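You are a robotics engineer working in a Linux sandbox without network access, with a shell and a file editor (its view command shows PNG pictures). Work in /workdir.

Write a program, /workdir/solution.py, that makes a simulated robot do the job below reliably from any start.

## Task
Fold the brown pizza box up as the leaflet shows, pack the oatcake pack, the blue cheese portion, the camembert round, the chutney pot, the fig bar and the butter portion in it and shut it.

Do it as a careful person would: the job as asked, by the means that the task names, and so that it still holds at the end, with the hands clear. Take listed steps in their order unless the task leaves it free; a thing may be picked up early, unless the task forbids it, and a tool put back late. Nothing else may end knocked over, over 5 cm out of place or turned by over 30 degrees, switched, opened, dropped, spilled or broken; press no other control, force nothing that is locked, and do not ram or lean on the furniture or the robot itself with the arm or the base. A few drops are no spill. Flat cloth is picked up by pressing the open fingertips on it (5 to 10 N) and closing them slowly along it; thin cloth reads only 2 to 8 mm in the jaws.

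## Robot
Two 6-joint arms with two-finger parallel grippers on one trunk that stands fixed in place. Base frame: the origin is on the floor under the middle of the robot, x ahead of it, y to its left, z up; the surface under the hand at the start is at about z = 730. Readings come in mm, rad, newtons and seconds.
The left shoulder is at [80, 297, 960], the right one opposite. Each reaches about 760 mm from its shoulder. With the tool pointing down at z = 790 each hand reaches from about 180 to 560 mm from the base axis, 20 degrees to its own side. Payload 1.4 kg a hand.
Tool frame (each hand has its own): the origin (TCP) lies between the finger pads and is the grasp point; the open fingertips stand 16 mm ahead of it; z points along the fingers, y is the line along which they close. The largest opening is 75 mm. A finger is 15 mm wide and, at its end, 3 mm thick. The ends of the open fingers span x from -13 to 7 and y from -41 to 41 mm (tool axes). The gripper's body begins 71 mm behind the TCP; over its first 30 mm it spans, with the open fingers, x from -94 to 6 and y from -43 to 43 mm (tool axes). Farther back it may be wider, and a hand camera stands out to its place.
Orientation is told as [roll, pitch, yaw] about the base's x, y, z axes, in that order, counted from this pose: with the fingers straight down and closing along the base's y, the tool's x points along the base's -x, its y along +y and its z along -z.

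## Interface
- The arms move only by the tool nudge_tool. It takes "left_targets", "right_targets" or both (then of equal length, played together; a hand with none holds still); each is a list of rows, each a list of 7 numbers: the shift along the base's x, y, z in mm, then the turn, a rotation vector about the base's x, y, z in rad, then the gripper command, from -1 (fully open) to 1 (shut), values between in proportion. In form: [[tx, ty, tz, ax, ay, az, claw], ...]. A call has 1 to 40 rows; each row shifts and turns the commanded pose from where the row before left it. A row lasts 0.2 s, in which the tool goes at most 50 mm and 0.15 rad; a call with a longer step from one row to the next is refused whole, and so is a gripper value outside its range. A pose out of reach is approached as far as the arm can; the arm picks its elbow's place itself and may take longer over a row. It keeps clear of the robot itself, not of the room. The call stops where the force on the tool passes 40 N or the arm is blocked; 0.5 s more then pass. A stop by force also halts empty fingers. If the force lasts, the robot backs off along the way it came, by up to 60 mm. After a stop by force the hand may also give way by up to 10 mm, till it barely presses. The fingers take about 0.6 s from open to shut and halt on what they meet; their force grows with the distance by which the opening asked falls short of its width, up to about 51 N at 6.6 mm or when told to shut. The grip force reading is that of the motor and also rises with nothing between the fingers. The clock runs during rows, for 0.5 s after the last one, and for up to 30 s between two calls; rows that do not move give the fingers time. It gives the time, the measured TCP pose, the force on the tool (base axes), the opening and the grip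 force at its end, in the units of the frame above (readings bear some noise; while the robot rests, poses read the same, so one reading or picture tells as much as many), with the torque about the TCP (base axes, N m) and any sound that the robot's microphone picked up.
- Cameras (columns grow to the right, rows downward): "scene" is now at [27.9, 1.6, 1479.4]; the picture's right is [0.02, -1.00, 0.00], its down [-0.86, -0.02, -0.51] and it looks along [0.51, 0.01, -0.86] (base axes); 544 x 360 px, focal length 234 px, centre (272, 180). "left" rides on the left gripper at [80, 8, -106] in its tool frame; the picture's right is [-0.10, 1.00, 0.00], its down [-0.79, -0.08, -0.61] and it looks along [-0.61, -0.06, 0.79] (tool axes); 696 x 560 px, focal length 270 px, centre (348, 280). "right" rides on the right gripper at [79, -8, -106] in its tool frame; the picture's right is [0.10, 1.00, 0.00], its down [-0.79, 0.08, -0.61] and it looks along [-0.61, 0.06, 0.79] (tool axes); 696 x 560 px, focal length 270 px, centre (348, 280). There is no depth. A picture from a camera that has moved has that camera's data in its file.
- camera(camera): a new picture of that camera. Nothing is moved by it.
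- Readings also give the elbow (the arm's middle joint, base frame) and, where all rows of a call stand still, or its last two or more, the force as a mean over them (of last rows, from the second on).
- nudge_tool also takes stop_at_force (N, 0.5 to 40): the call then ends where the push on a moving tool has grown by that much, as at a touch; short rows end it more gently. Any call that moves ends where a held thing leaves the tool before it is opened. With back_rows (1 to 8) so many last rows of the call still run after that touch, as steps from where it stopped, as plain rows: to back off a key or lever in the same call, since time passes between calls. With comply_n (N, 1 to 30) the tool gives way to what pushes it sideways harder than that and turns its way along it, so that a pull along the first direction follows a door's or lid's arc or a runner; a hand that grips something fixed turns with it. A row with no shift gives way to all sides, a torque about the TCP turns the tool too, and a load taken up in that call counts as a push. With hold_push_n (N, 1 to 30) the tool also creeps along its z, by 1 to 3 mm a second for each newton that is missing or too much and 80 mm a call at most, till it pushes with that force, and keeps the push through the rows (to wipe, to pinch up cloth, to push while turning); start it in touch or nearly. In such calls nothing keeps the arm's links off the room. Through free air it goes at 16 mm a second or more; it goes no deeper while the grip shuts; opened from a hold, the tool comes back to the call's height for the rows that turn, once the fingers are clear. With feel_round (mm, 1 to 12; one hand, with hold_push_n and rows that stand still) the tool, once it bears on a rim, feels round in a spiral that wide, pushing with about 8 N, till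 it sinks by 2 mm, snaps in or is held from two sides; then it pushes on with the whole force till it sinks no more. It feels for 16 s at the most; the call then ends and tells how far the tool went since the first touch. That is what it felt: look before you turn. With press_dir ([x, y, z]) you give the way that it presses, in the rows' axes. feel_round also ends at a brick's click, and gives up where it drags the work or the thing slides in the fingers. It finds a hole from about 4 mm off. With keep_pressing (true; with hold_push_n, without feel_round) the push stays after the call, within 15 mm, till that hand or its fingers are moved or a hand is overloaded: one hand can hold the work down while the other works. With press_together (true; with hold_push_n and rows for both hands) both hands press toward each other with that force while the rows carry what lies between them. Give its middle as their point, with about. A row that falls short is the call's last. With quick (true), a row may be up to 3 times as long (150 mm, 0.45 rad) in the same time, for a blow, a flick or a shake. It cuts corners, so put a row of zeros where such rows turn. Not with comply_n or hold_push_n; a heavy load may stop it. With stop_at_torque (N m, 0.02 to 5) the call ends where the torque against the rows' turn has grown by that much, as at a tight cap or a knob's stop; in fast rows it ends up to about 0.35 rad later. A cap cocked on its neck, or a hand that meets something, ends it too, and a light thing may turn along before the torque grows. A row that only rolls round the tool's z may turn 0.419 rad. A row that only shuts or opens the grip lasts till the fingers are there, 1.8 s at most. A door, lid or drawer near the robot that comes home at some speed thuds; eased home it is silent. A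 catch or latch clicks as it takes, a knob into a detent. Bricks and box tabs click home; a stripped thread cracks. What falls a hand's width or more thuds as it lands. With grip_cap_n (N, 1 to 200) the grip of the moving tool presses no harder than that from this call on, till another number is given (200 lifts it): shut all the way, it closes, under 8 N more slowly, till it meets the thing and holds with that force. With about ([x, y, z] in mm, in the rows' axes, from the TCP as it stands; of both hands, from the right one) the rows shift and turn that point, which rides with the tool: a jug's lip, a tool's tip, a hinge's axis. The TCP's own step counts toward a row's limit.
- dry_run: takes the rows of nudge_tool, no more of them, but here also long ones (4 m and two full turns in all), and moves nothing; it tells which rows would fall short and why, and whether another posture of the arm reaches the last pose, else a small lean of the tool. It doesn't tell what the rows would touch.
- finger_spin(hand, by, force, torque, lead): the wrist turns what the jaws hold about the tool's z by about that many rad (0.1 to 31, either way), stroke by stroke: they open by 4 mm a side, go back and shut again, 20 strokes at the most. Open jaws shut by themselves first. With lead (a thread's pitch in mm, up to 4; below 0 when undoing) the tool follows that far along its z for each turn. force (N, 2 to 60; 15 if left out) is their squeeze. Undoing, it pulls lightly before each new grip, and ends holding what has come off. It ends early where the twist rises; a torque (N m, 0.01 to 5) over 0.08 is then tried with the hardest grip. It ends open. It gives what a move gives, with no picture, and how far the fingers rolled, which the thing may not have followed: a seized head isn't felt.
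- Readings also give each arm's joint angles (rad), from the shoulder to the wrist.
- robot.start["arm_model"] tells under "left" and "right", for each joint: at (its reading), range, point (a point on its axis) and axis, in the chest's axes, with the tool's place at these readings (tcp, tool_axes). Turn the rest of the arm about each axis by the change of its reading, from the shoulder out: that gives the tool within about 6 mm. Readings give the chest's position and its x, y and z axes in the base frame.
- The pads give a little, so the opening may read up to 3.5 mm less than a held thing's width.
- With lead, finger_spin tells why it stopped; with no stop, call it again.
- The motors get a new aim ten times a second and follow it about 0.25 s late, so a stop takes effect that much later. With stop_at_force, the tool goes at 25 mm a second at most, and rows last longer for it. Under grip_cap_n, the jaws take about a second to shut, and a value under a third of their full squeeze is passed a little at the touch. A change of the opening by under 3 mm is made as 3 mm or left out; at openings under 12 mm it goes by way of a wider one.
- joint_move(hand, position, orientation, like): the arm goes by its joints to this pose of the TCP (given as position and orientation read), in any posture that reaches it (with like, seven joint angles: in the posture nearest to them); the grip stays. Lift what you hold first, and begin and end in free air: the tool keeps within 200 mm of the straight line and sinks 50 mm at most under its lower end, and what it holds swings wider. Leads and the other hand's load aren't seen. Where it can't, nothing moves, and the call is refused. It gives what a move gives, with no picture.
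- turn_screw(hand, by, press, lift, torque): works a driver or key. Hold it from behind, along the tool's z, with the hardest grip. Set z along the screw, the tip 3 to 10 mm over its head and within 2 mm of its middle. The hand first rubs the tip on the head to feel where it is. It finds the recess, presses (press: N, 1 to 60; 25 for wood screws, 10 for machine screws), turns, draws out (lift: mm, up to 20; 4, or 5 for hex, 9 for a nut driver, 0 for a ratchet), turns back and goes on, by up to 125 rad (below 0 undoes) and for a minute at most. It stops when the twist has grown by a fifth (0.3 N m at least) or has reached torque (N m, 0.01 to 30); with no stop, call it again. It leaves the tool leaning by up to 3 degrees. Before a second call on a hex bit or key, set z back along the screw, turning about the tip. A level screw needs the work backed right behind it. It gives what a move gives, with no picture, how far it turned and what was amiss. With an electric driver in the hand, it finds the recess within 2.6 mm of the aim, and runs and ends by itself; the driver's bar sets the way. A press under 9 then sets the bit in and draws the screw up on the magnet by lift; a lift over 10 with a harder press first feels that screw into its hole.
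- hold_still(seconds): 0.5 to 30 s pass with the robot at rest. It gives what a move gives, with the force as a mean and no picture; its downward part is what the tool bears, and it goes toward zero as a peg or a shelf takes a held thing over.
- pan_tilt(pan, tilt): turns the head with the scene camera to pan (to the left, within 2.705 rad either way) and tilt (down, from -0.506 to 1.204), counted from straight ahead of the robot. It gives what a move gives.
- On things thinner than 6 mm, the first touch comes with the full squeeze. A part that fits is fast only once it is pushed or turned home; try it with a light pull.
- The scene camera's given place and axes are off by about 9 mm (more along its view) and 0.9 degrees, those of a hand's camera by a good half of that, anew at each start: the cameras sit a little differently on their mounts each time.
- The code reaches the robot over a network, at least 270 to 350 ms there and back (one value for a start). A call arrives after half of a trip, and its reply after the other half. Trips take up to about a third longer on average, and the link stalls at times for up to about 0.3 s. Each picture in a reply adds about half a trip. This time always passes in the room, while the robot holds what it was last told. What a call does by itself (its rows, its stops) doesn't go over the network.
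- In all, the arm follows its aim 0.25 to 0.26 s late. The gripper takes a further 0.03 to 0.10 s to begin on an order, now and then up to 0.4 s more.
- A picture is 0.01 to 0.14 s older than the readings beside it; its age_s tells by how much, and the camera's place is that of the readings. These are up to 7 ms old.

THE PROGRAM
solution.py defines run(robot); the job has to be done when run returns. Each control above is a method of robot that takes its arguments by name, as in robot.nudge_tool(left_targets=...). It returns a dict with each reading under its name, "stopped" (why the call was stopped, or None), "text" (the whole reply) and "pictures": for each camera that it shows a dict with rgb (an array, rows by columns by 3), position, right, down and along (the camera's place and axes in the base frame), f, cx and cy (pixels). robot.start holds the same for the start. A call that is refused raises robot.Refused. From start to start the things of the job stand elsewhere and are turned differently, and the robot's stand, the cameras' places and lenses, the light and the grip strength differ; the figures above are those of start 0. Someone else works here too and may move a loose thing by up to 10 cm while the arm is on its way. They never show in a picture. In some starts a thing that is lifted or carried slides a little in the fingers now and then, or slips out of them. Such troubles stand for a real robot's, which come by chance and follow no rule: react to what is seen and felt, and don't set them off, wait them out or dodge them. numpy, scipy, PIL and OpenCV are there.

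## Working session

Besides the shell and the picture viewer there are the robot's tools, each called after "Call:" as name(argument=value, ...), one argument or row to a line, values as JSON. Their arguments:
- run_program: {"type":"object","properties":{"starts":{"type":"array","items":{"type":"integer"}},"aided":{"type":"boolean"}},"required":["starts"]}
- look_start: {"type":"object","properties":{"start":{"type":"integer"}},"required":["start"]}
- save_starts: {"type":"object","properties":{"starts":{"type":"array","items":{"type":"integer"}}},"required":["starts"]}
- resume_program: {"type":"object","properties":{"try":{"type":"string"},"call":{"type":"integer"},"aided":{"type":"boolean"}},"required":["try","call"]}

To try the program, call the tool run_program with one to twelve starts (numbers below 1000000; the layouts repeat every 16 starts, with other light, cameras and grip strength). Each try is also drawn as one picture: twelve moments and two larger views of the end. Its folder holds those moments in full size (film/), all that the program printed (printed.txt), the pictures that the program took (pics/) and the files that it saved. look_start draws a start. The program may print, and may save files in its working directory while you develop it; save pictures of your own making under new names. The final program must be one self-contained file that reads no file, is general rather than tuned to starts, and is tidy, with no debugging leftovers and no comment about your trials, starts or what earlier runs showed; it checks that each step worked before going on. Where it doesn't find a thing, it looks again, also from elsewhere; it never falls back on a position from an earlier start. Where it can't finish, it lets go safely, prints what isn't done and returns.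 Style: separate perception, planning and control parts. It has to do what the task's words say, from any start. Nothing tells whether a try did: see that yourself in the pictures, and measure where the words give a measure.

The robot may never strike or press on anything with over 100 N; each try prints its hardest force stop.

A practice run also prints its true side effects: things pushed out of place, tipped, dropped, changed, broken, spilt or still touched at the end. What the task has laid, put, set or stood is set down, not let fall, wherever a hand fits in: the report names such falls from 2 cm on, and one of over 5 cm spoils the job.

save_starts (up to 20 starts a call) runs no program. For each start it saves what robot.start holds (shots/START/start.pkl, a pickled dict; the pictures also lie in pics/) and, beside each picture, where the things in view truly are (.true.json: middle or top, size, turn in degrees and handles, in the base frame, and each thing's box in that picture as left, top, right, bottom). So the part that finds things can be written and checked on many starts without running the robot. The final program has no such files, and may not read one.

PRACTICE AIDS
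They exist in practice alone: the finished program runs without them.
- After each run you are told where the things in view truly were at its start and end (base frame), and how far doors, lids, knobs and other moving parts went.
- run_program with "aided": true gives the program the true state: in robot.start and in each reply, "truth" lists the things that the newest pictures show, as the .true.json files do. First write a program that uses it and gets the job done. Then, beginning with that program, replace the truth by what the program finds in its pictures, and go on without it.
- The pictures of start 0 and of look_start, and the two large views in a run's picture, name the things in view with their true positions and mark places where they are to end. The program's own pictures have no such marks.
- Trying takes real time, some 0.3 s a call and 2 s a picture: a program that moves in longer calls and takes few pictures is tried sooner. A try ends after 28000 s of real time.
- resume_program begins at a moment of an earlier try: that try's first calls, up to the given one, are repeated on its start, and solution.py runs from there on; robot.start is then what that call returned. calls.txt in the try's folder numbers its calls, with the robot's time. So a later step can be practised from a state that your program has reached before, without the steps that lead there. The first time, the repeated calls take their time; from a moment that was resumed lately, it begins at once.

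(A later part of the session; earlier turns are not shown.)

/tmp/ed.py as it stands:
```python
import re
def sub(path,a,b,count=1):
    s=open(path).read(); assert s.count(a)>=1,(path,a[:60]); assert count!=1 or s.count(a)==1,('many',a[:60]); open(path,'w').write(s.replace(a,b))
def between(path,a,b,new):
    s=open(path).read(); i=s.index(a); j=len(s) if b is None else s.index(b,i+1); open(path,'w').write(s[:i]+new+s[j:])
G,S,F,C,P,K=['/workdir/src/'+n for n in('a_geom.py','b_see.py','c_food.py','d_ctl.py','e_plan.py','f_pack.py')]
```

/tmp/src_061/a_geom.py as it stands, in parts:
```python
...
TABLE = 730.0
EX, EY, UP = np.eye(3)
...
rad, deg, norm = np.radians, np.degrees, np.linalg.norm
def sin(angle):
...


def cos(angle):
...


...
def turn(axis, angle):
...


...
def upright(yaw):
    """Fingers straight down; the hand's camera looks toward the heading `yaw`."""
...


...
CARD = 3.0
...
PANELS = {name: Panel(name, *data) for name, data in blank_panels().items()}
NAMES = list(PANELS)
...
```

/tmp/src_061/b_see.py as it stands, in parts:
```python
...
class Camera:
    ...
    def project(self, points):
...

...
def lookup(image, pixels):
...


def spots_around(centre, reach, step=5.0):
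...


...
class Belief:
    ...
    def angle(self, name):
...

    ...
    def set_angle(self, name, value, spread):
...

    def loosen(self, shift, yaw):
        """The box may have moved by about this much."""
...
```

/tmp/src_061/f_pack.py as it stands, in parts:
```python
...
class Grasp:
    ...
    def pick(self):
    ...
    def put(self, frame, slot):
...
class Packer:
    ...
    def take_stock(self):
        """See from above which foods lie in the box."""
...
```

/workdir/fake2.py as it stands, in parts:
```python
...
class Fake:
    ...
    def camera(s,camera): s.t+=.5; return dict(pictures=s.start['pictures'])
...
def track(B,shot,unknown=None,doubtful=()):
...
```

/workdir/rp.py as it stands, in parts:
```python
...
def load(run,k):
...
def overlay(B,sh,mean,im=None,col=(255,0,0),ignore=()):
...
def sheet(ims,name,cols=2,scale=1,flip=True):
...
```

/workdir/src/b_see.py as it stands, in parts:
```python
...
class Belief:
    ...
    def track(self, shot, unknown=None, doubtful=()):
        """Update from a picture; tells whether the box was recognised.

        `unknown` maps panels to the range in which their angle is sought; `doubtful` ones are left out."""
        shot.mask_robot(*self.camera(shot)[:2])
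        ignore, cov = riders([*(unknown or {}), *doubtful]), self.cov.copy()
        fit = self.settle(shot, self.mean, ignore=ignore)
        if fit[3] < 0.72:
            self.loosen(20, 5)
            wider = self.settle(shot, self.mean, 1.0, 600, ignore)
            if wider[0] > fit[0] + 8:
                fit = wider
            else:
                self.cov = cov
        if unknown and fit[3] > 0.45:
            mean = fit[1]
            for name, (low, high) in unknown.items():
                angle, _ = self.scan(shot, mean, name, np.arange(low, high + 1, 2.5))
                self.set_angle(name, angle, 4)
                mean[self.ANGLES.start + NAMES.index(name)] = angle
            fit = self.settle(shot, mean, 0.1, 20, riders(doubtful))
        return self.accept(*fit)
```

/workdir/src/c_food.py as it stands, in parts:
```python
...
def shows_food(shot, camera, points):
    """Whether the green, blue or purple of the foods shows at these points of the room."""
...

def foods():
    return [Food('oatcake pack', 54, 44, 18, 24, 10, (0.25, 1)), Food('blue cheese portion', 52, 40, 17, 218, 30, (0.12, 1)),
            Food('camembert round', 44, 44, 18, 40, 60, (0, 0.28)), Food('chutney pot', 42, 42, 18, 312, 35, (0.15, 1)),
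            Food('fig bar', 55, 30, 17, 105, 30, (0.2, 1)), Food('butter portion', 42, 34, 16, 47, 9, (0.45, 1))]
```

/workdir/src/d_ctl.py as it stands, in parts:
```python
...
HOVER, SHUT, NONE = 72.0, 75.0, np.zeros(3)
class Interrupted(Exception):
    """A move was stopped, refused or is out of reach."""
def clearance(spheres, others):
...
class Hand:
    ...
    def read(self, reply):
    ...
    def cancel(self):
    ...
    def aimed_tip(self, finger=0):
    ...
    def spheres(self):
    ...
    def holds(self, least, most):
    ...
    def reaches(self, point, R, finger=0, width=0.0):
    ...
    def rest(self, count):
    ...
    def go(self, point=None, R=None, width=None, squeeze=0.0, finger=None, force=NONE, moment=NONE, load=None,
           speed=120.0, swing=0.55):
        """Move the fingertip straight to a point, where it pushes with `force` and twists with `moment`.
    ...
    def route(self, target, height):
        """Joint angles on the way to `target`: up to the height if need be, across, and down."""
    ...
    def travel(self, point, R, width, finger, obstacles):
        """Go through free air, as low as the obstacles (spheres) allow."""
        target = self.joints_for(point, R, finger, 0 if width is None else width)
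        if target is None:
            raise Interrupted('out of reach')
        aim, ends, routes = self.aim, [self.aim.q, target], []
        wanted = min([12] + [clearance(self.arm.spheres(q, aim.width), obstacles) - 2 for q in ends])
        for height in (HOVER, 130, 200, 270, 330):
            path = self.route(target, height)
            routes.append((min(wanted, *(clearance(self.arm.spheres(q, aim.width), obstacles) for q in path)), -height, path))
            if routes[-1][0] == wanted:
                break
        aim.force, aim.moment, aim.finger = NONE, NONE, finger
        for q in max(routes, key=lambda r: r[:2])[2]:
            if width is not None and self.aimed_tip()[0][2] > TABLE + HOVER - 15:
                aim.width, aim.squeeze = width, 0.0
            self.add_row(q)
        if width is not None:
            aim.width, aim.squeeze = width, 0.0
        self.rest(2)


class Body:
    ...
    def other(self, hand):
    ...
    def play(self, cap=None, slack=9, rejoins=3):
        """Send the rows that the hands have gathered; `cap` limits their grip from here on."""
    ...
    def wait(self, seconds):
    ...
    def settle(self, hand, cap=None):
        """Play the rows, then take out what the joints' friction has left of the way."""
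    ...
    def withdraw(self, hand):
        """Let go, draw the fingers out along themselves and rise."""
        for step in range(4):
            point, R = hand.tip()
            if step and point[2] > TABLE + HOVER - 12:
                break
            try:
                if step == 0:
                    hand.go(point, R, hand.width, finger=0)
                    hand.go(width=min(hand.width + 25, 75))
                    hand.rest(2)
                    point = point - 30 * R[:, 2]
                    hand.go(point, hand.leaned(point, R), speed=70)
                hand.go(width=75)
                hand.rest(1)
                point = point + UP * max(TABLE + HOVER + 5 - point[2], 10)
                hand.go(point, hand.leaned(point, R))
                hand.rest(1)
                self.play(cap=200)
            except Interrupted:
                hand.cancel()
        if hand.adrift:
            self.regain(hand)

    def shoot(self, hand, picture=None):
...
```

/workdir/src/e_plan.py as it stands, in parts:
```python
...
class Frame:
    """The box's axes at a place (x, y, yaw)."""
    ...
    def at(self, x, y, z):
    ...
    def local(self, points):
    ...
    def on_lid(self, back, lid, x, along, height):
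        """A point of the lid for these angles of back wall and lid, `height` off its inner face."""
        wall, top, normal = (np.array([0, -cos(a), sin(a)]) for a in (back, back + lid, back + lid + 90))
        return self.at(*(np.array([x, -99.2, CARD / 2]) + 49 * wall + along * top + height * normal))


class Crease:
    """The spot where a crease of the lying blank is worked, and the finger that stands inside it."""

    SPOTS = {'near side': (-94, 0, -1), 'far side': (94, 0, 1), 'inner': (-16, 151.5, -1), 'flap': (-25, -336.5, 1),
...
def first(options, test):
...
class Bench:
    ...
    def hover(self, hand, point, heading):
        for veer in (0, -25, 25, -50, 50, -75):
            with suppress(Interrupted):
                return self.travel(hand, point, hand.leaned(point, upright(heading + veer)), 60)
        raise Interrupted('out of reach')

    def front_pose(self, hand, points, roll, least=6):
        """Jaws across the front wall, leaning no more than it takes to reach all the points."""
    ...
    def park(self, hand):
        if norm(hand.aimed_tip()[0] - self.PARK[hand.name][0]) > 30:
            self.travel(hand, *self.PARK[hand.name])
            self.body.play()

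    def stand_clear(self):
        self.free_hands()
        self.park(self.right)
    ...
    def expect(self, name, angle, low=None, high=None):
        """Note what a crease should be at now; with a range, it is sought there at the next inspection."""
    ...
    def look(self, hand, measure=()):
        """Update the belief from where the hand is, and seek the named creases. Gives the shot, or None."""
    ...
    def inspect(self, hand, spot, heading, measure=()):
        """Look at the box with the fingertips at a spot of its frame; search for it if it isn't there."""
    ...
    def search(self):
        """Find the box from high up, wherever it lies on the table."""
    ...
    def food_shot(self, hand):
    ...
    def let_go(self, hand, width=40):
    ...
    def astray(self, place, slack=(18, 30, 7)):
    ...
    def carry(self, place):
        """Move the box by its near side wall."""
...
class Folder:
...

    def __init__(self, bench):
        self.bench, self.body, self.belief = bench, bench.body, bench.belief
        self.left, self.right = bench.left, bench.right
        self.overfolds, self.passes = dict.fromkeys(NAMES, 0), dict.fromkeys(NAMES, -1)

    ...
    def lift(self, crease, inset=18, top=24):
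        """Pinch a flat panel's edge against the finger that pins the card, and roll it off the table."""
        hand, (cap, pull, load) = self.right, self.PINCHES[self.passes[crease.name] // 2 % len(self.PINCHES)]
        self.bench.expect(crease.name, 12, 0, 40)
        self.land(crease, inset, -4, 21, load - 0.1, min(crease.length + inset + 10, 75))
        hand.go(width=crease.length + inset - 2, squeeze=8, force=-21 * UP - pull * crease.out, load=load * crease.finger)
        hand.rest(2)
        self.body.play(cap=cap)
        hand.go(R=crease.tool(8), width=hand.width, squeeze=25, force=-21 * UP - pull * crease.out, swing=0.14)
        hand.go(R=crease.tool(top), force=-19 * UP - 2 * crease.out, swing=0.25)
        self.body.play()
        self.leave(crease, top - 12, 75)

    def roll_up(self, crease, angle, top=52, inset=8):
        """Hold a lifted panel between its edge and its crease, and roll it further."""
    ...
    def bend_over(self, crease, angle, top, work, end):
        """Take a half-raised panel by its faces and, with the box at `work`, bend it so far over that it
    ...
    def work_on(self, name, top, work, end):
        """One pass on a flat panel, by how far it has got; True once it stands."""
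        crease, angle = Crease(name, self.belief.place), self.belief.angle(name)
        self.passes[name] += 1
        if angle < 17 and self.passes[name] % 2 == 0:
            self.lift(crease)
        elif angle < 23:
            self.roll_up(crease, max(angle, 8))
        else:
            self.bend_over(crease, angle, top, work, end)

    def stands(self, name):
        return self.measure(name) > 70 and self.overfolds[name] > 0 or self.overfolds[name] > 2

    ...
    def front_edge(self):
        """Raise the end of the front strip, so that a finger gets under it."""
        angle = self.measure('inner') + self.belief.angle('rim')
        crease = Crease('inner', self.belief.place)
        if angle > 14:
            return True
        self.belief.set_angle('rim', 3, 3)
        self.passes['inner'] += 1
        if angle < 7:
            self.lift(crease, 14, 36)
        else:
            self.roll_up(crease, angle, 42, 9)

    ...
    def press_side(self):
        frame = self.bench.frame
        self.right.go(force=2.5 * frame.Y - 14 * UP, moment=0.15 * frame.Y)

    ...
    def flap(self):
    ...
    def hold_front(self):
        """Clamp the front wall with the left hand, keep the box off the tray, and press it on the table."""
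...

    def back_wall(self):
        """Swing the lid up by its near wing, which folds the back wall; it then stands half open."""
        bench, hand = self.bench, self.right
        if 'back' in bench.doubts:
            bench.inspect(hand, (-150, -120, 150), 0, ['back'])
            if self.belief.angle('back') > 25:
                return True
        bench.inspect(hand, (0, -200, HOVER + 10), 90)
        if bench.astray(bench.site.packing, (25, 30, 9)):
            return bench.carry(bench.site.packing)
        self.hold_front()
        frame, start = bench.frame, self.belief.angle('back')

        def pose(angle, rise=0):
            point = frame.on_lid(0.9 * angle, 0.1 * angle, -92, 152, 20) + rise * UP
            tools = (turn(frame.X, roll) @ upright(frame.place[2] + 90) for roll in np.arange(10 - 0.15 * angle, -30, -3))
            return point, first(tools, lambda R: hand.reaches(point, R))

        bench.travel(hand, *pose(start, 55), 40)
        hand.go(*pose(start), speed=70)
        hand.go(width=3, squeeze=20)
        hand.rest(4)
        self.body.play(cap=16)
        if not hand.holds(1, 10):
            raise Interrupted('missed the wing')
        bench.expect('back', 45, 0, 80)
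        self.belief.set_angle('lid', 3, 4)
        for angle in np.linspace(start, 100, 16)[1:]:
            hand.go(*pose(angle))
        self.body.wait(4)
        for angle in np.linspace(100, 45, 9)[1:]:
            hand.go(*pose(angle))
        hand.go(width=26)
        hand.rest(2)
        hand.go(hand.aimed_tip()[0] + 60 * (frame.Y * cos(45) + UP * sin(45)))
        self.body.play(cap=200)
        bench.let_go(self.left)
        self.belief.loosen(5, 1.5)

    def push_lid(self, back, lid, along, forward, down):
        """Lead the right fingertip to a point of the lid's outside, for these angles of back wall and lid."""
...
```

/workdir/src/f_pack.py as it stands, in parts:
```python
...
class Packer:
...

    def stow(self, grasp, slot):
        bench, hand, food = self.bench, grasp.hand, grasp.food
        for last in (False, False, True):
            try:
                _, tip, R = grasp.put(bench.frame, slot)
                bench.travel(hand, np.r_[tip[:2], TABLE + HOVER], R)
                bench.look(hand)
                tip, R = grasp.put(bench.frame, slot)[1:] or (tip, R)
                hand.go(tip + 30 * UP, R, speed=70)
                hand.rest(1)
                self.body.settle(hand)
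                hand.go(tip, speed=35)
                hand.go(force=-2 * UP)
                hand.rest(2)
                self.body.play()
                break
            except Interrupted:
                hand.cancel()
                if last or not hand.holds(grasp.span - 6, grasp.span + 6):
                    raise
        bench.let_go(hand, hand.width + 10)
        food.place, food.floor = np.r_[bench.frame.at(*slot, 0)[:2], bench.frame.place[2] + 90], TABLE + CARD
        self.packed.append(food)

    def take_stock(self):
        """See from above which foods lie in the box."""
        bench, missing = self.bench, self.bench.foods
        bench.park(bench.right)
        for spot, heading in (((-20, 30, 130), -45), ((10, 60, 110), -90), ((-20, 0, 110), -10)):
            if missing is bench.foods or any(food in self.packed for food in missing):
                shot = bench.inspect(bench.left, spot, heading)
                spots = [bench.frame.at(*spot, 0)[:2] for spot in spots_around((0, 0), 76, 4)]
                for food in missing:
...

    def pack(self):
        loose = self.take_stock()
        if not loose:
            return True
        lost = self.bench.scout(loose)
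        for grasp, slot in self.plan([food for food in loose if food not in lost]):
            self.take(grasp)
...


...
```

View /tmp/v.png

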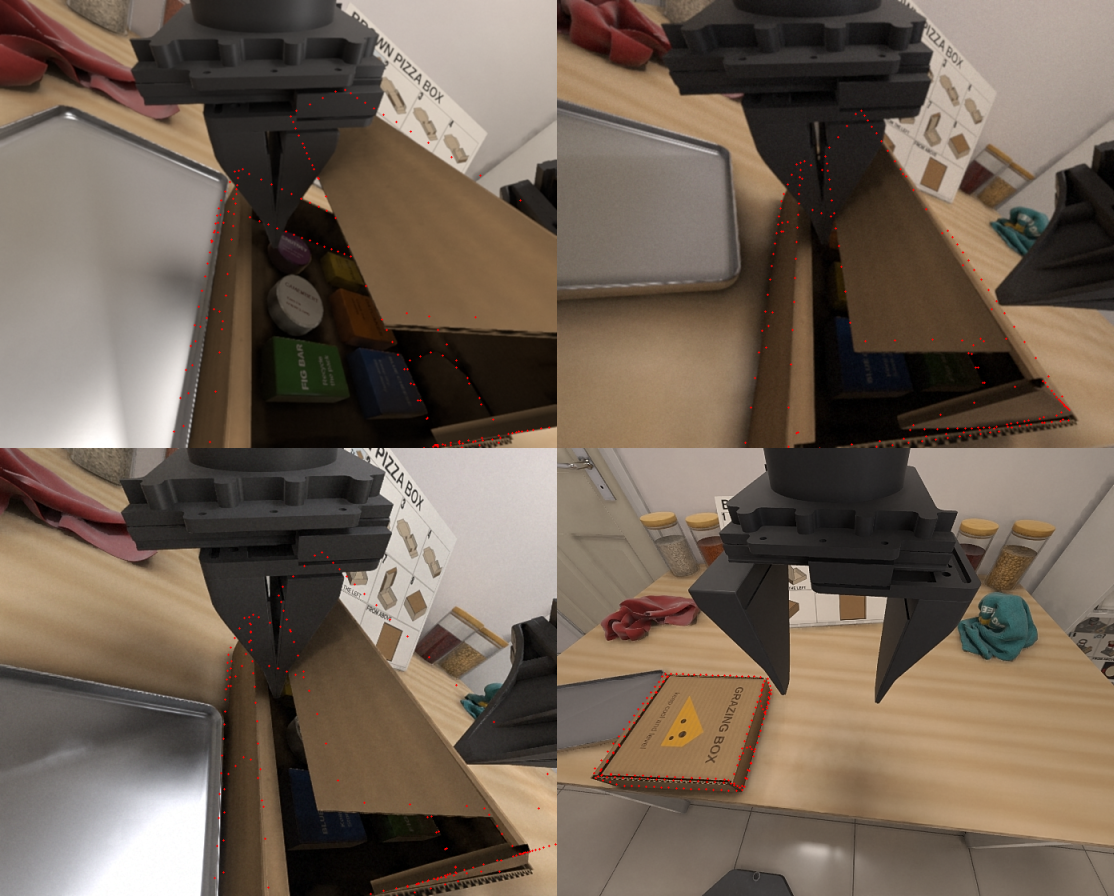

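```bash
cd /workdir; cp -r src /tmp/src_062; cat > /tmp/e1.py <<'E'
exec(open('/tmp/ed.py').read())
sub(S,"np.arange(low, high + 1, 2.5))","np.linspace(low, high, 47))")
E
python3 /tmp/e1.py; cat > /tmp/t5.py <<'E'
import sys; sys.path.insert(0,'/workdir')
from rp import *
ims=[]; rng=np.random.default_rng(1)
for run,k in(('061_start65',75),('061_start68',79),('061_start69',75),('061_start65',76)):
  for t in range(5):
    B,sh,d=load(run,k); A=d['A']
    if run=='061_start69': B.place[:]=d['box']+[-4,0,0]
    B.place[:]+=rng.normal(size=3)*[1,3,.5]; B.loosen(3,1)
    p=A['lid']+A['back']-89+rng.normal()*3
    B.set_angle('back',89,1.5); B.set_angle('lid',p,3.5); B.set_angle('flap',A['flap']+rng.normal()*3,3)
    for n in('near wing','far wing'): B.set_angle(n,88,1)
    ok=B.track(sh,{'lid':(p-10,p+10)}); print(run,k,ok,'true',round(A['back']),round(A['lid']),round(A['flap']),'prior',round(p),'est',np.round([B.angle(n) for n in('back','lid','flap')]),np.round(B.place-d['box']))
  ims.append(overlay(B,sh,B.mean))
sheet(ims,'/tmp/v.png',2,.7)
E
python3 /tmp/t5.py
```

```text
061_start65 75 True true 91 59 82 prior 57 est [89. 64. 83.] [-4. -2. -0.]
061_start65 75 True true 91 59 82 prior 62 est [89. 62. 83.] [-3. -5.  0.]
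061_start65 75 False true 91 59 82 prior 60 est [89. 60. 80.] [ 1. -5. -0.]
061_start65 75 True true 91 59 82 prior 58 est [89. 61. 82.] [-3. -4.  0.]
061_start65 75 True true 91 59 82 prior 64 est [88. 63. 74.] [-3. -5.  0.]
061_start68 79 False true 90 69 97 prior 72 est [89. 72. 98.] [-4. -9. -0.]
061_start68 79 True true 90 69 97 prior 77 est [89. 81. 99.] [-2. -2.  0.]
061_start68 79 False true 90 69 97 prior 71 est [89. 71. 98.] [ -2. -10.  -1.]
061_start68 79 False true 90 69 97 prior 68 est [89. 68. 97.] [ -4. -10.  -0.]
061_start68 79 False true 90 69 97 prior 73 est [ 89.  73. 100.] [-2. -8. -0.]
061_start69 75 True true 90 70 91 prior 70 est [91. 77. 94.] [ -3. -29.   0.]
061_start69 75 False true 90 70 91 prior 67 est [89. 67. 90.] [-5.  3. -0.]
061_start69 75 False true 90 70 91 prior 68 est [89. 68. 91.] [-4.  1. -0.]
061_start69 75 False true 90 70 91 prior 66 est [89. 61. 92.] [-4.  1.  0.]
061_start69 75 True true 90 70 91 prior 73 est [88. 78. 92.] [-4. -0. -1.]
061_start65 76 True true 91 58 88 prior 59 est [90. 59. 86.] [-3. -0. -0.]
061_start65 76 True true 91 58 88 prior 56 est [89. 60. 87.] [-5.  0. -1.]
061_start65 76 True true 91 58 88 prior 61 est [89. 59. 91.] [-3. -0. -0.]
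061_start65 76 True true 91 58 88 prior 58 est [89. 59. 92.] [-3.  0. -0.]
061_start65 76 True true 91 58 88 prior 55 est [89. 59. 91.] [-4. -0. -0.]
```

View /tmp/v.png

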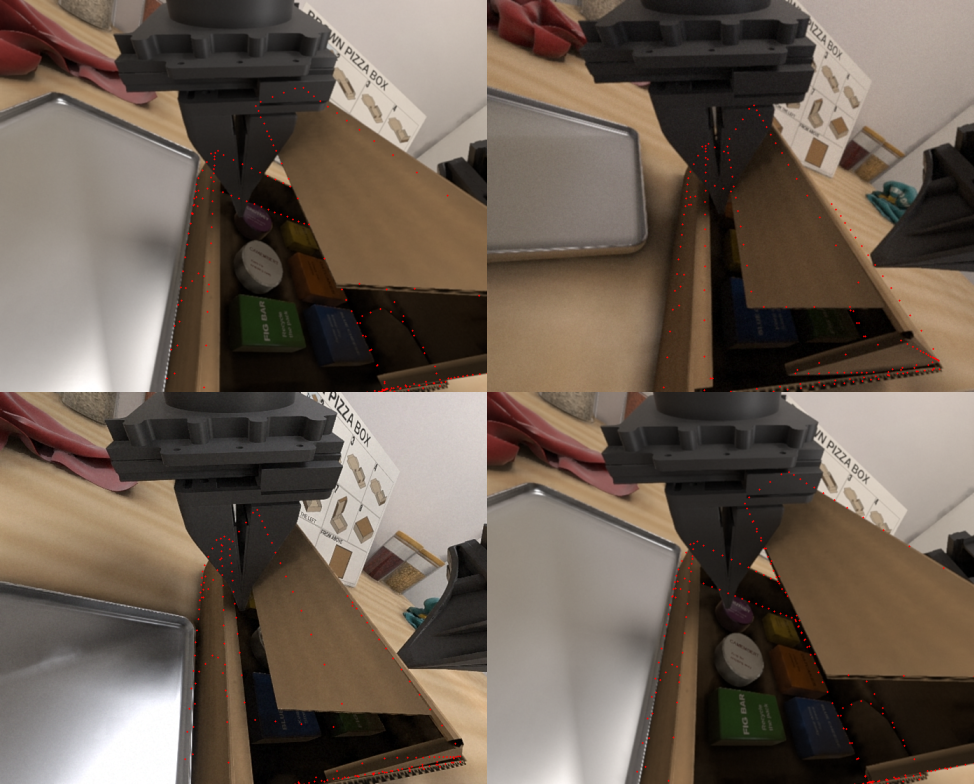

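```bash
cd /workdir; cat > /tmp/t6.py <<'E'
import sys; sys.path.insert(0,'/workdir')
from rp import *
def on_flap(fr,lid,x,along,flap=82):
    a=89+lid+flap
    return fr.on_lid(89,lid,x,188.3,0)+fr.R@(along*np.array([0,-cos(a),sin(a)]))
ims=[]
for run,k in(('061_start65',75),('061_start68',79),('061_start69',75),('061_start65',76)):
    B,sh,d=load(run,k); A=d['A']; cam=B.camera(sh)[0]
    for dy in(-5,0,5):
        fr=Frame(d['box']+[-4,dy,0]); lids=np.arange(52,77,.25)
        pts=np.array([[on_flap(fr,l,x,41.5,A['flap']) for x in range(-68,-20,3)] for l in lids]); px=cam.project(pts)[0]
        g=lookup(sh.grey,px); prof=np.percentile(g,15,axis=1); dd=-gaussian_filter1d(prof,1.5,order=1); i=dd.argmax()
        print(run,k,dy,'true',round(A['back']+A['lid']-89,1),'est',lids[i],'strength',dd[i].round(2),'second',np.where(abs(lids-lids[i])>2,dd,0).max().round(2),'clear',lookup(sh.clear,px)[i].mean().round(2))
    im=sh.rgb.copy()
    for u,v in np.r_[px[i],px[0],px[-1]]: cv2.circle(im,(int(u),int(v)),2,(255,0,0),-1)
    ims.append(im)
sheet(ims,'/tmp/v.png',2,.6)
E
python3 /tmp/t6.py
```

```text
061_start65 75 -5 true 60.7 est 61.5 strength 0.47 second 0.15 clear 1.0
061_start65 75 0 true 60.7 est 60.75 strength 0.46 second 0.1 clear 0.94
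061_start65 75 5 true 60.7 est 60.0 strength 0.45 second 0.16 clear 0.81
061_start68 79 -5 true 70.9 est 73.0 strength 0.38 second 0.19 clear 1.0
061_start68 79 0 true 70.9 est 71.0 strength 0.38 second 0.21 clear 0.88
061_start68 79 5 true 70.9 est 69.25 strength 0.37 second 0.23 clear 0.75
061_start69 75 -5 true 71.2 est 73.25 strength 0.52 second 0.09 clear 1.0
061_start69 75 0 true 71.2 est 71.5 strength 0.54 second 0.1 clear 0.94
061_start69 75 5 true 71.2 est 70.0 strength 0.5 second 0.13 clear 0.81
061_start65 76 -5 true 59.2 est 60.25 strength 0.53 second 0.08 clear 1.0
061_start65 76 0 true 59.2 est 59.5 strength 0.52 second 0.14 clear 1.0
061_start65 76 5 true 59.2 est 58.75 strength 0.51 second 0.16 clear 0.88
```

View /tmp/v.png

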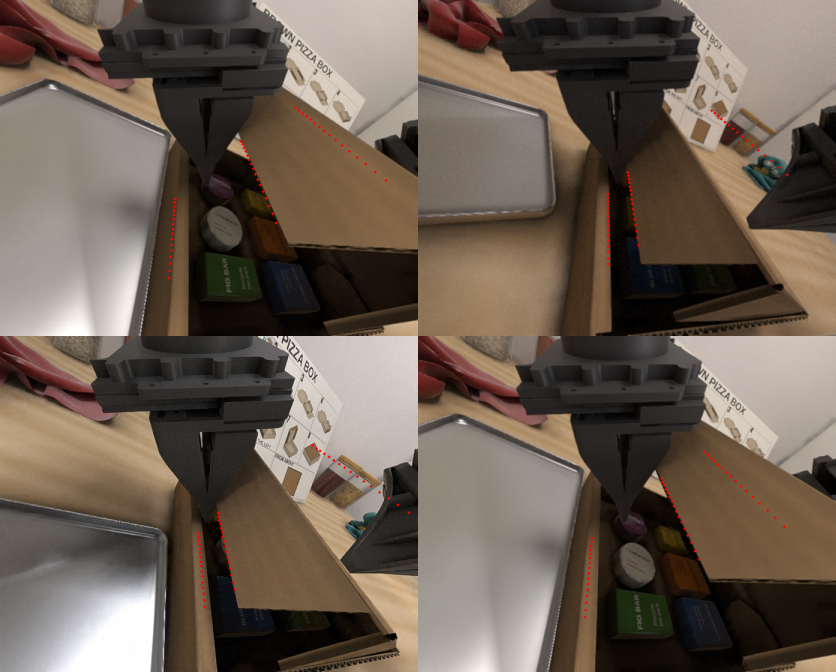

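```bash
cd /workdir; cat /tmp/ed.py; cat > /tmp/e2.py <<'E'
exec(open('/tmp/ed.py').read())
# ---- travel with allowance for the dip
between(C,"        aim, ends, routes = self.aim, [self.aim.q, target], []\n","        aim.force, aim.moment, aim.finger = NONE, NONE, finger\n",
'''        aim, ends, gaps = self.aim, [self.aim.q, target], {}
        wanted = min([12] + [clearance(self.arm.spheres(q, aim.width), obstacles) - 2 for q in ends])
        for height in (HOVER, 130, 200, 270, 330):
            gaps[height] = min(wanted, *(clearance(self.arm.spheres(q, aim.width), obstacles) for q in self.route(target, height)))
            if gaps[height] == wanted:
                break
        dip = min(0.3 * norm((point - self.aimed_tip()[0])[:2]), 32)    # the joints lag unevenly on a long way
''')
sub(C,"        for q in max(routes, key=lambda r: r[:2])[2]:\n","        for q in self.route(target, max(gaps, key=gaps.get) + dip):\n")
# ---- geometry / perception helpers
sub(P,'''        return self.at(*(np.array([x, -99.2, CARD / 2]) + 49 * wall + along * top + height * normal))
''','''        return self.at(*(np.array([x, -99.2, CARD / 2]) + 49 * wall + along * top + height * normal))

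    def on_flap(self, lid, flap, x, along):
        """A point of the flap for these angles of lid and flap, with the back wall up."""
        return self.on_lid(89, lid, x, PANELS['lid'].length + along * cos(flap), along * sin(flap))
''')
sub(F,'''def foods():''','''def lower_edge(shot, camera, lines):
    """Which of these lines, listed from the top down, is the lower edge of a lit face over a dark gap, and how clearly."""
    darkest = np.percentile(lookup(shot.grey, camera.project(lines)[0]), 15, axis=1)
    drop = -gaussian_filter1d(darkest, 1.5, order=1)
    return drop.argmax(), drop.max()


def foods():''')
sub(P,"upright(heading + veer)), 60)","upright(heading + veer)), None if hand.aim.squeeze else 60)")
sub(P,"            except Interrupted:\n                mishap = True","            except (Interrupted, ValueError):\n                mishap = True")
# ---- passes on a flat panel
sub(P,"self.overfolds, self.passes = dict.fromkeys(NAMES, 0), dict.fromkeys(NAMES, -1)","self.overfolds, self.lifts, self.just_lifted = dict.fromkeys(NAMES, 0), dict.fromkeys(NAMES, 0), None")
sub(P,"self.PINCHES[self.passes[crease.name] // 2 % len(self.PINCHES)]\n","self.PINCHES[self.lifts[crease.name] % len(self.PINCHES)]\n        self.lifts[crease.name] += 1\n")
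between(P,"        self.passes[name] += 1\n        if angle < 17","    def stands(self",'''        lifted, self.just_lifted = self.just_lifted == name, None
        if lifted:
            self.roll_up(crease, np.clip(angle, 8, 16))
        elif angle < 17:
            self.lift(crease)
            self.just_lifted = name
        elif angle < 23:
            self.roll_up(crease, angle)
        else:
            self.bend_over(crease, angle, top, work, end)

''')
sub(P,"        self.passes['inner'] += 1\n","")
# ---- raise
between(P,"    def back_wall(self):","XXXEND",'''    def back_wall(self):
        """Swing the lid up by its near wing, which folds the back wall; it then stands half open."""
        bench, hand = self.bench, self.right
        if 'back' in bench.doubts:
            bench.inspect(hand, (-150, -120, 150), 0, ['back'])
            if self.belief.angle('back') + self.belief.angle('lid') > 20:
                return True
        bench.inspect(hand, (0, -200, HOVER + 10), 90)
        if bench.astray(bench.site.packing, (25, 30, 9)):
            return bench.carry(bench.site.packing)
        self.hold_front()
        frame, start = bench.frame, self.belief.angle('back')

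        def pose(angle, rise=0):
            """The wing pivots between the pads; late in the swing the hand rolls along, to keep clear of the flap."""
            pivot = frame.on_lid(0.95 * angle, 0.05 * angle, -91, 152, 29) + rise * UP
            tools = (turn(frame.X, roll) @ upright(frame.place[2] + 90) for roll in np.arange(min(10 - 0.15 * angle, 66 - angle), -30, -3))
            R = first(tools, lambda R: hand.reaches(pivot + 10 * R[:, 2], R))
            return pivot + 10 * R[:, 2], R

        bench.travel(hand, *pose(start, 55), 40)
        hand.go(*pose(start), speed=70)
        hand.go(width=3, squeeze=20)
        hand.rest(4)
        self.body.play(cap=16)
        if not hand.holds(1, 10):
            raise Interrupted('missed the wing')
        bench.expect('back', 30, 0, 70)
        self.belief.set_angle('lid', 0, 3)
        for angle in np.linspace(start, 88, 15)[1:]:
            hand.go(*pose(angle))
        self.body.wait(12)
        for angle in np.linspace(88, 40, 9)[1:]:
            hand.go(*pose(angle))
        hand.go(width=26)
        hand.rest(2)
        hand.go(hand.aimed_tip()[0] + 60 * (frame.Y * sin(40) + UP * cos(40)))
        self.body.play(cap=200)
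        bench.let_go(self.left)
        self.belief.loosen(5, 1.5)

    def push_lid(self, back, lid, along, forward, down):
        """Lead the right fingertip to a point of the lid's outside, for these angles of back wall and lid."""
        frame = self.bench.frame
        point = frame.on_lid(back, lid, -5, along, -4)
        R = self.bench.front_pose(self.right, [point], 62 - 0.48 * lid, 20)
        self.right.go(point, R, force=forward * frame.Y - down * UP, speed=80 if lid < 20 else 45)

    def stand_lid_up(self):
        """With the box clamped, push the lid from behind till it leans forward a little."""
        bench, left, right = self.bench, self.left, self.right
        self.hold_front()
        frame, back, lid = bench.frame, self.belief.angle('back'), self.belief.angle('lid')
        _, y, z = frame.local(frame.on_lid(back, lid, 0, 188, 0))
        start = frame.at(-5, min(y - 40, -300), np.clip(z - 30, 50, 110))
        bench.travel(right, start, bench.front_pose(right, [start], 62, 20), 0)
        bench.expect('back', 55, 0, 95)
        for angle in np.linspace(back + lid + 8, 90, 5):
            self.push_lid(angle, 0, 140, 0.5, 0)
        self.body.play()
        left.go(force=-10 * UP, moment=0.3 * frame.X)
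        self.push_lid(90, 10, 138, 1, 0.5)
        self.push_lid(90, 20, 132, 0.5, 1.5)
        right.rest(2)
        self.body.play()
        left.go()
        left.go(width=30)
        left.rest(2)
        left.go(frame.at(-5, 96, 58), speed=80)
        left.go(frame.at(-5, 100, 80), bench.front_pose(left, [frame.at(-5, 100, 80)], -18))

    def back_stop(self):
        """Set the left fingertips against the front wall, and note where they feel it."""
        hand, frame = self.left, self.bench.frame
        R = self.bench.front_pose(hand, [frame.at(0, y, z) for y in (75, 135) for z in (38, 110)], -60)
        if self.belief.angle('lid') > 25:
            self.bench.travel(hand, frame.at(0, 135, 85), R, 0)
        hand.go(frame.at(0, 135, 75), R, 0)
        hand.go(frame.at(0, 128, 38), speed=80)
        hand.go(frame.at(0, 103, 38), force=-frame.Y - 0.5 * UP, speed=40)
        hand.rest(2)
        self.body.play()
        return R

    def lower_lid(self, marks):
        """Press the lid down till the wings are in; the left hand then leaves the front wall."""
        frame = self.bench.frame
        for back, lid, *push in marks:
            self.push_lid(back, lid, *push)
            self.right.rest(2)
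            self.body.play()
            if lid > 55 and (self.right.tip()[0] - self.right.aimed_tip()[0])[2] > 12:
                raise Interrupted('a wing is caught')
        self.belief.place[:2] += np.clip(frame.local(self.left.tip()[0])[1] - 103, -3, 15) * frame.Y[:2]
        self.left.go(self.bench.frame.at(0, 130, 42))
        self.left.go(self.bench.frame.at(0, 135, 90))
        self.left.rest(2)

    def lid_angle(self):
        """How far the half-shut lid is down: roughly by the right fingertip, finely by the flap's lower edge."""
        frame, shot = self.bench.frame, self.body.shoot(self.left)
        _, y, z = frame.local(self.right.tip()[0])
        felt = 93.5 - deg(np.arctan2(z - 50.5, y + 99.2))
        angles = np.arange(min(felt, 70) - 10, 77, 0.25)
        lines = np.array([[frame.on_flap(lid, 82, x, PANELS['flap'].length) for x in range(-68, -20, 3)] for lid in angles])
        index, strength = lower_edge(shot, self.belief.camera(shot)[0], lines)
        return angles[index] if strength > 0.2 else min(felt, 76)

    def tuck_flap(self, lid):
        """Press the flap inward with the left fingertips, and lead it down behind the front wall with both hands."""
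        hand, frame = self.left, self.bench.frame
        push, spot = -5 * frame.Y - 2 * UP, frame.on_flap(lid, 82, 0, 27)
        hand.go(spot + 25 * frame.Y, speed=60)
        hand.rest(1)
        self.body.settle(hand)
        hand.go(spot, speed=40)
        hand.rest(2)
        self.body.play()
        for share, angle in zip([0.3, 0.6] + [1] * 11, np.r_[lid, lid, lid, np.linspace(lid, 80, 10)]):
            self.push_lid(90, angle, 62, 1.5 * share, 4 + 2.5 * share)
            hand.go(frame.on_flap(angle, 82 + 30 * share, 0, 26), force=share * push, speed=60)
        self.push_lid(90, 86, 58, 2, 11)
        self.right.rest(4)
        self.body.play()
        hand.go(frame.at(0, 125, 64), speed=50)
        self.right.rest(4)
        self.body.play()

    def shut(self):
        """Push the lid over from behind, lower its wings into the box, tuck the flap in and press the lid home."""
        bench, left, right = self.bench, self.left, self.right
        bench.park(right)
        again = self.belief.angle('lid') > 25
        if again:
            bench.inspect(left, (0, 120, 110), -60)
            start = bench.frame.on_lid(45, 45, -5, 50, -25)
            bench.travel(right, start, bench.front_pose(right, [start], 45, 20), 0)
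        else:
            self.stand_lid_up()
        self.back_stop()
        self.belief.set_angle('lid', 50, 8)
        self.belief.loosen(6, 2)
        self.lower_lid(self.RIGHTING if again else self.LOWERING)
        lid = self.lid_angle()
        if lid < 61:
            self.push_lid(90, 69, 66, 0, 4.5)
            right.rest(3)
            lid = self.lid_angle()
        self.tuck_flap(lid)
        self.push_lid(90, 90, 58, 3, 17)
        self.body.wait(15)
        frame = bench.frame
        right.go()
        right.go(right.aimed_tip()[0] + 90 * UP - 50 * frame.Y, speed=70)
        view = frame.at(0, 160, 130)
        left.go(view, bench.front_pose(left, [view], -45), 60)
        self.body.wait(5)
        shot = bench.food_shot(left)
        return not shows_food(shot, self.belief.camera(shot)[0], np.array([frame.at(*spot, 21) for spot in spots_around((0, 5), 88, 4)]))
''') if False else None
s=open(P).read(); i=s.index("    def back_wall(self):")
new=open('/tmp/e2.py').read(); j=new.index("'''    def back_wall(self):")+3; k=new.index("''') if False")
open(P,'w').write(s[:i]+new[j:k])
sub(P,'''    def __init__(self, bench):
        self.bench, self.body, self.belief = bench''','''    # The right fingertip's marks on the lid: angles of back wall and lid, distance from the crease, push forward and down.
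    LOWERING = [(90, 36, 122, 1, 2), (90, 48, 105, 1, 2.5), (90, 58, 85, 0, 3), (90, 65, 66, -0.5, 3.8)]
    RIGHTING = [(62, 50, 48, 2, 1), (76, 54, 50, 3, 2), (90, 58, 54, 3, 3.5), (90, 65, 66, 1, 3.8)]

    def __init__(self, bench):
        self.bench, self.body, self.belief = bench''')
sub(P,"        self.body.play()\n        return R\n\n    def lower_lid","        self.body.play()\n\n    def lower_lid")
# ---- packing
between(K,"    def stow(self, grasp, slot):","    def take_stock(self):",'''    def set_down(self, hand, tip, R):
        hand.go(tip + 30 * UP, R, speed=70)
        hand.rest(1)
        self.body.settle(hand)
        hand.go(tip, speed=35)
        hand.go(force=-2 * UP)
        hand.rest(2)
        self.body.play()
        self.bench.let_go(hand, hand.width + 10)

    def stow(self, grasp, slot):
        """Set the held food down in its slot, wherever the box is now; if that fails, set it back."""
        bench, hand, food = self.bench, grasp.hand, grasp.food
        searched = False
        for _ in range(5):
            try:
                before, pose = bench.frame, grasp.put(bench.frame, slot)[1:]
                if not pose:
                    break
                bench.park(self.body.other(hand))
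                bench.travel(hand, np.r_[pose[0][:2], TABLE + HOVER + 8], pose[1])
                if not bench.look(hand) and not searched:
                    searched = bench.search()
                elif norm(bench.frame.at(*slot, 0) - before.at(*slot, 0)) < 12:
                    self.set_down(hand, *(grasp.put(bench.frame, slot)[1:] or pose))
                    food.place, food.floor = np.r_[bench.frame.at(*slot, 0)[:2], bench.frame.place[2] + 90], TABLE + CARD
                    return self.packed.append(food)
            except Interrupted:
                hand.cancel()
                if not hand.holds(grasp.span - 6, grasp.span + 4):
                    raise
        _, tip, R = grasp.pick()
        bench.travel(hand, np.r_[tip[:2], TABLE + HOVER], R)
        self.set_down(hand, tip, R)
        raise Interrupted('no room for the food')

''')
sub(K,"        frame = self.bench.frame\n        taken =","        if not loose:\n            return []\n        frame = self.bench.frame\n        taken =")
E
python3 /tmp/e2.py && git diff --stat 2>/dev/null; diff <(cat /tmp/src_062/d_ctl.py) src/d_ctl.py; grep -n "passes" src/*.py; grep -c "stow" runs/062_start*/log.txt | tr '\n' ' '; for r in runs/062_start*; do awk '/^ >/{o=$2} o=="stow"&&/look/{print $4,$5}' $r/log.txt; done | sort | awk '{print $1}' | uniq -c
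```

```text
import re
def sub(path,a,b,count=1):
    s=open(path).read(); assert s.count(a)>=1,(path,a[:60]); assert count!=1 or s.count(a)==1,('many',a[:60]); open(path,'w').write(s.replace(a,b))
def between(path,a,b,new):
    s=open(path).read(); i=s.index(a); j=len(s) if b is None else s.index(b,i+1); open(path,'w').write(s[:i]+new+s[j:])
G,S,F,C,P,K=['/workdir/src/'+n for n in('a_geom.py','b_see.py','c_food.py','d_ctl.py','e_plan.py','f_pack.py')]
172c172
<         aim, ends, routes = self.aim, [self.aim.q, target], []
---
>         aim, ends, gaps = self.aim, [self.aim.q, target], {}
175,177c175,176
<             path = self.route(target, height)
<             routes.append((min(wanted, *(clearance(self.arm.spheres(q, aim.width), obstacles) for q in path)), -height, path))
<             if routes[-1][0] == wanted:
---
>             gaps[height] = min(wanted, *(clearance(self.arm.spheres(q, aim.width), obstacles) for q in self.route(target, height)))
>             if gaps[height] == wanted:
178a178
>         dip = min(0.3 * norm((point - self.aimed_tip()[0])[:2]), 32)    # the joints lag unevenly on a long way
180c180
<         for q in max(routes, key=lambda r: r[:2])[2]:
---
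>         for q in self.route(target, max(gaps, key=gaps.get) + dip):
runs/062_start100/log.txt:7 runs/062_start101/log.txt:6 runs/062_start102/log.txt:6 runs/062_start103/log.txt:6 runs/062_start104/log.txt:6 runs/062_start105/log.txt:6 runs/062_start106/log.txt:6 runs/062_start109/log.txt:7 runs/062_start96/log.txt:6 runs/062_start97/log.txt:6 runs/062_start98/log.txt:10 runs/062_start99/log.txt:6      12 REJECT
     64 ok
```

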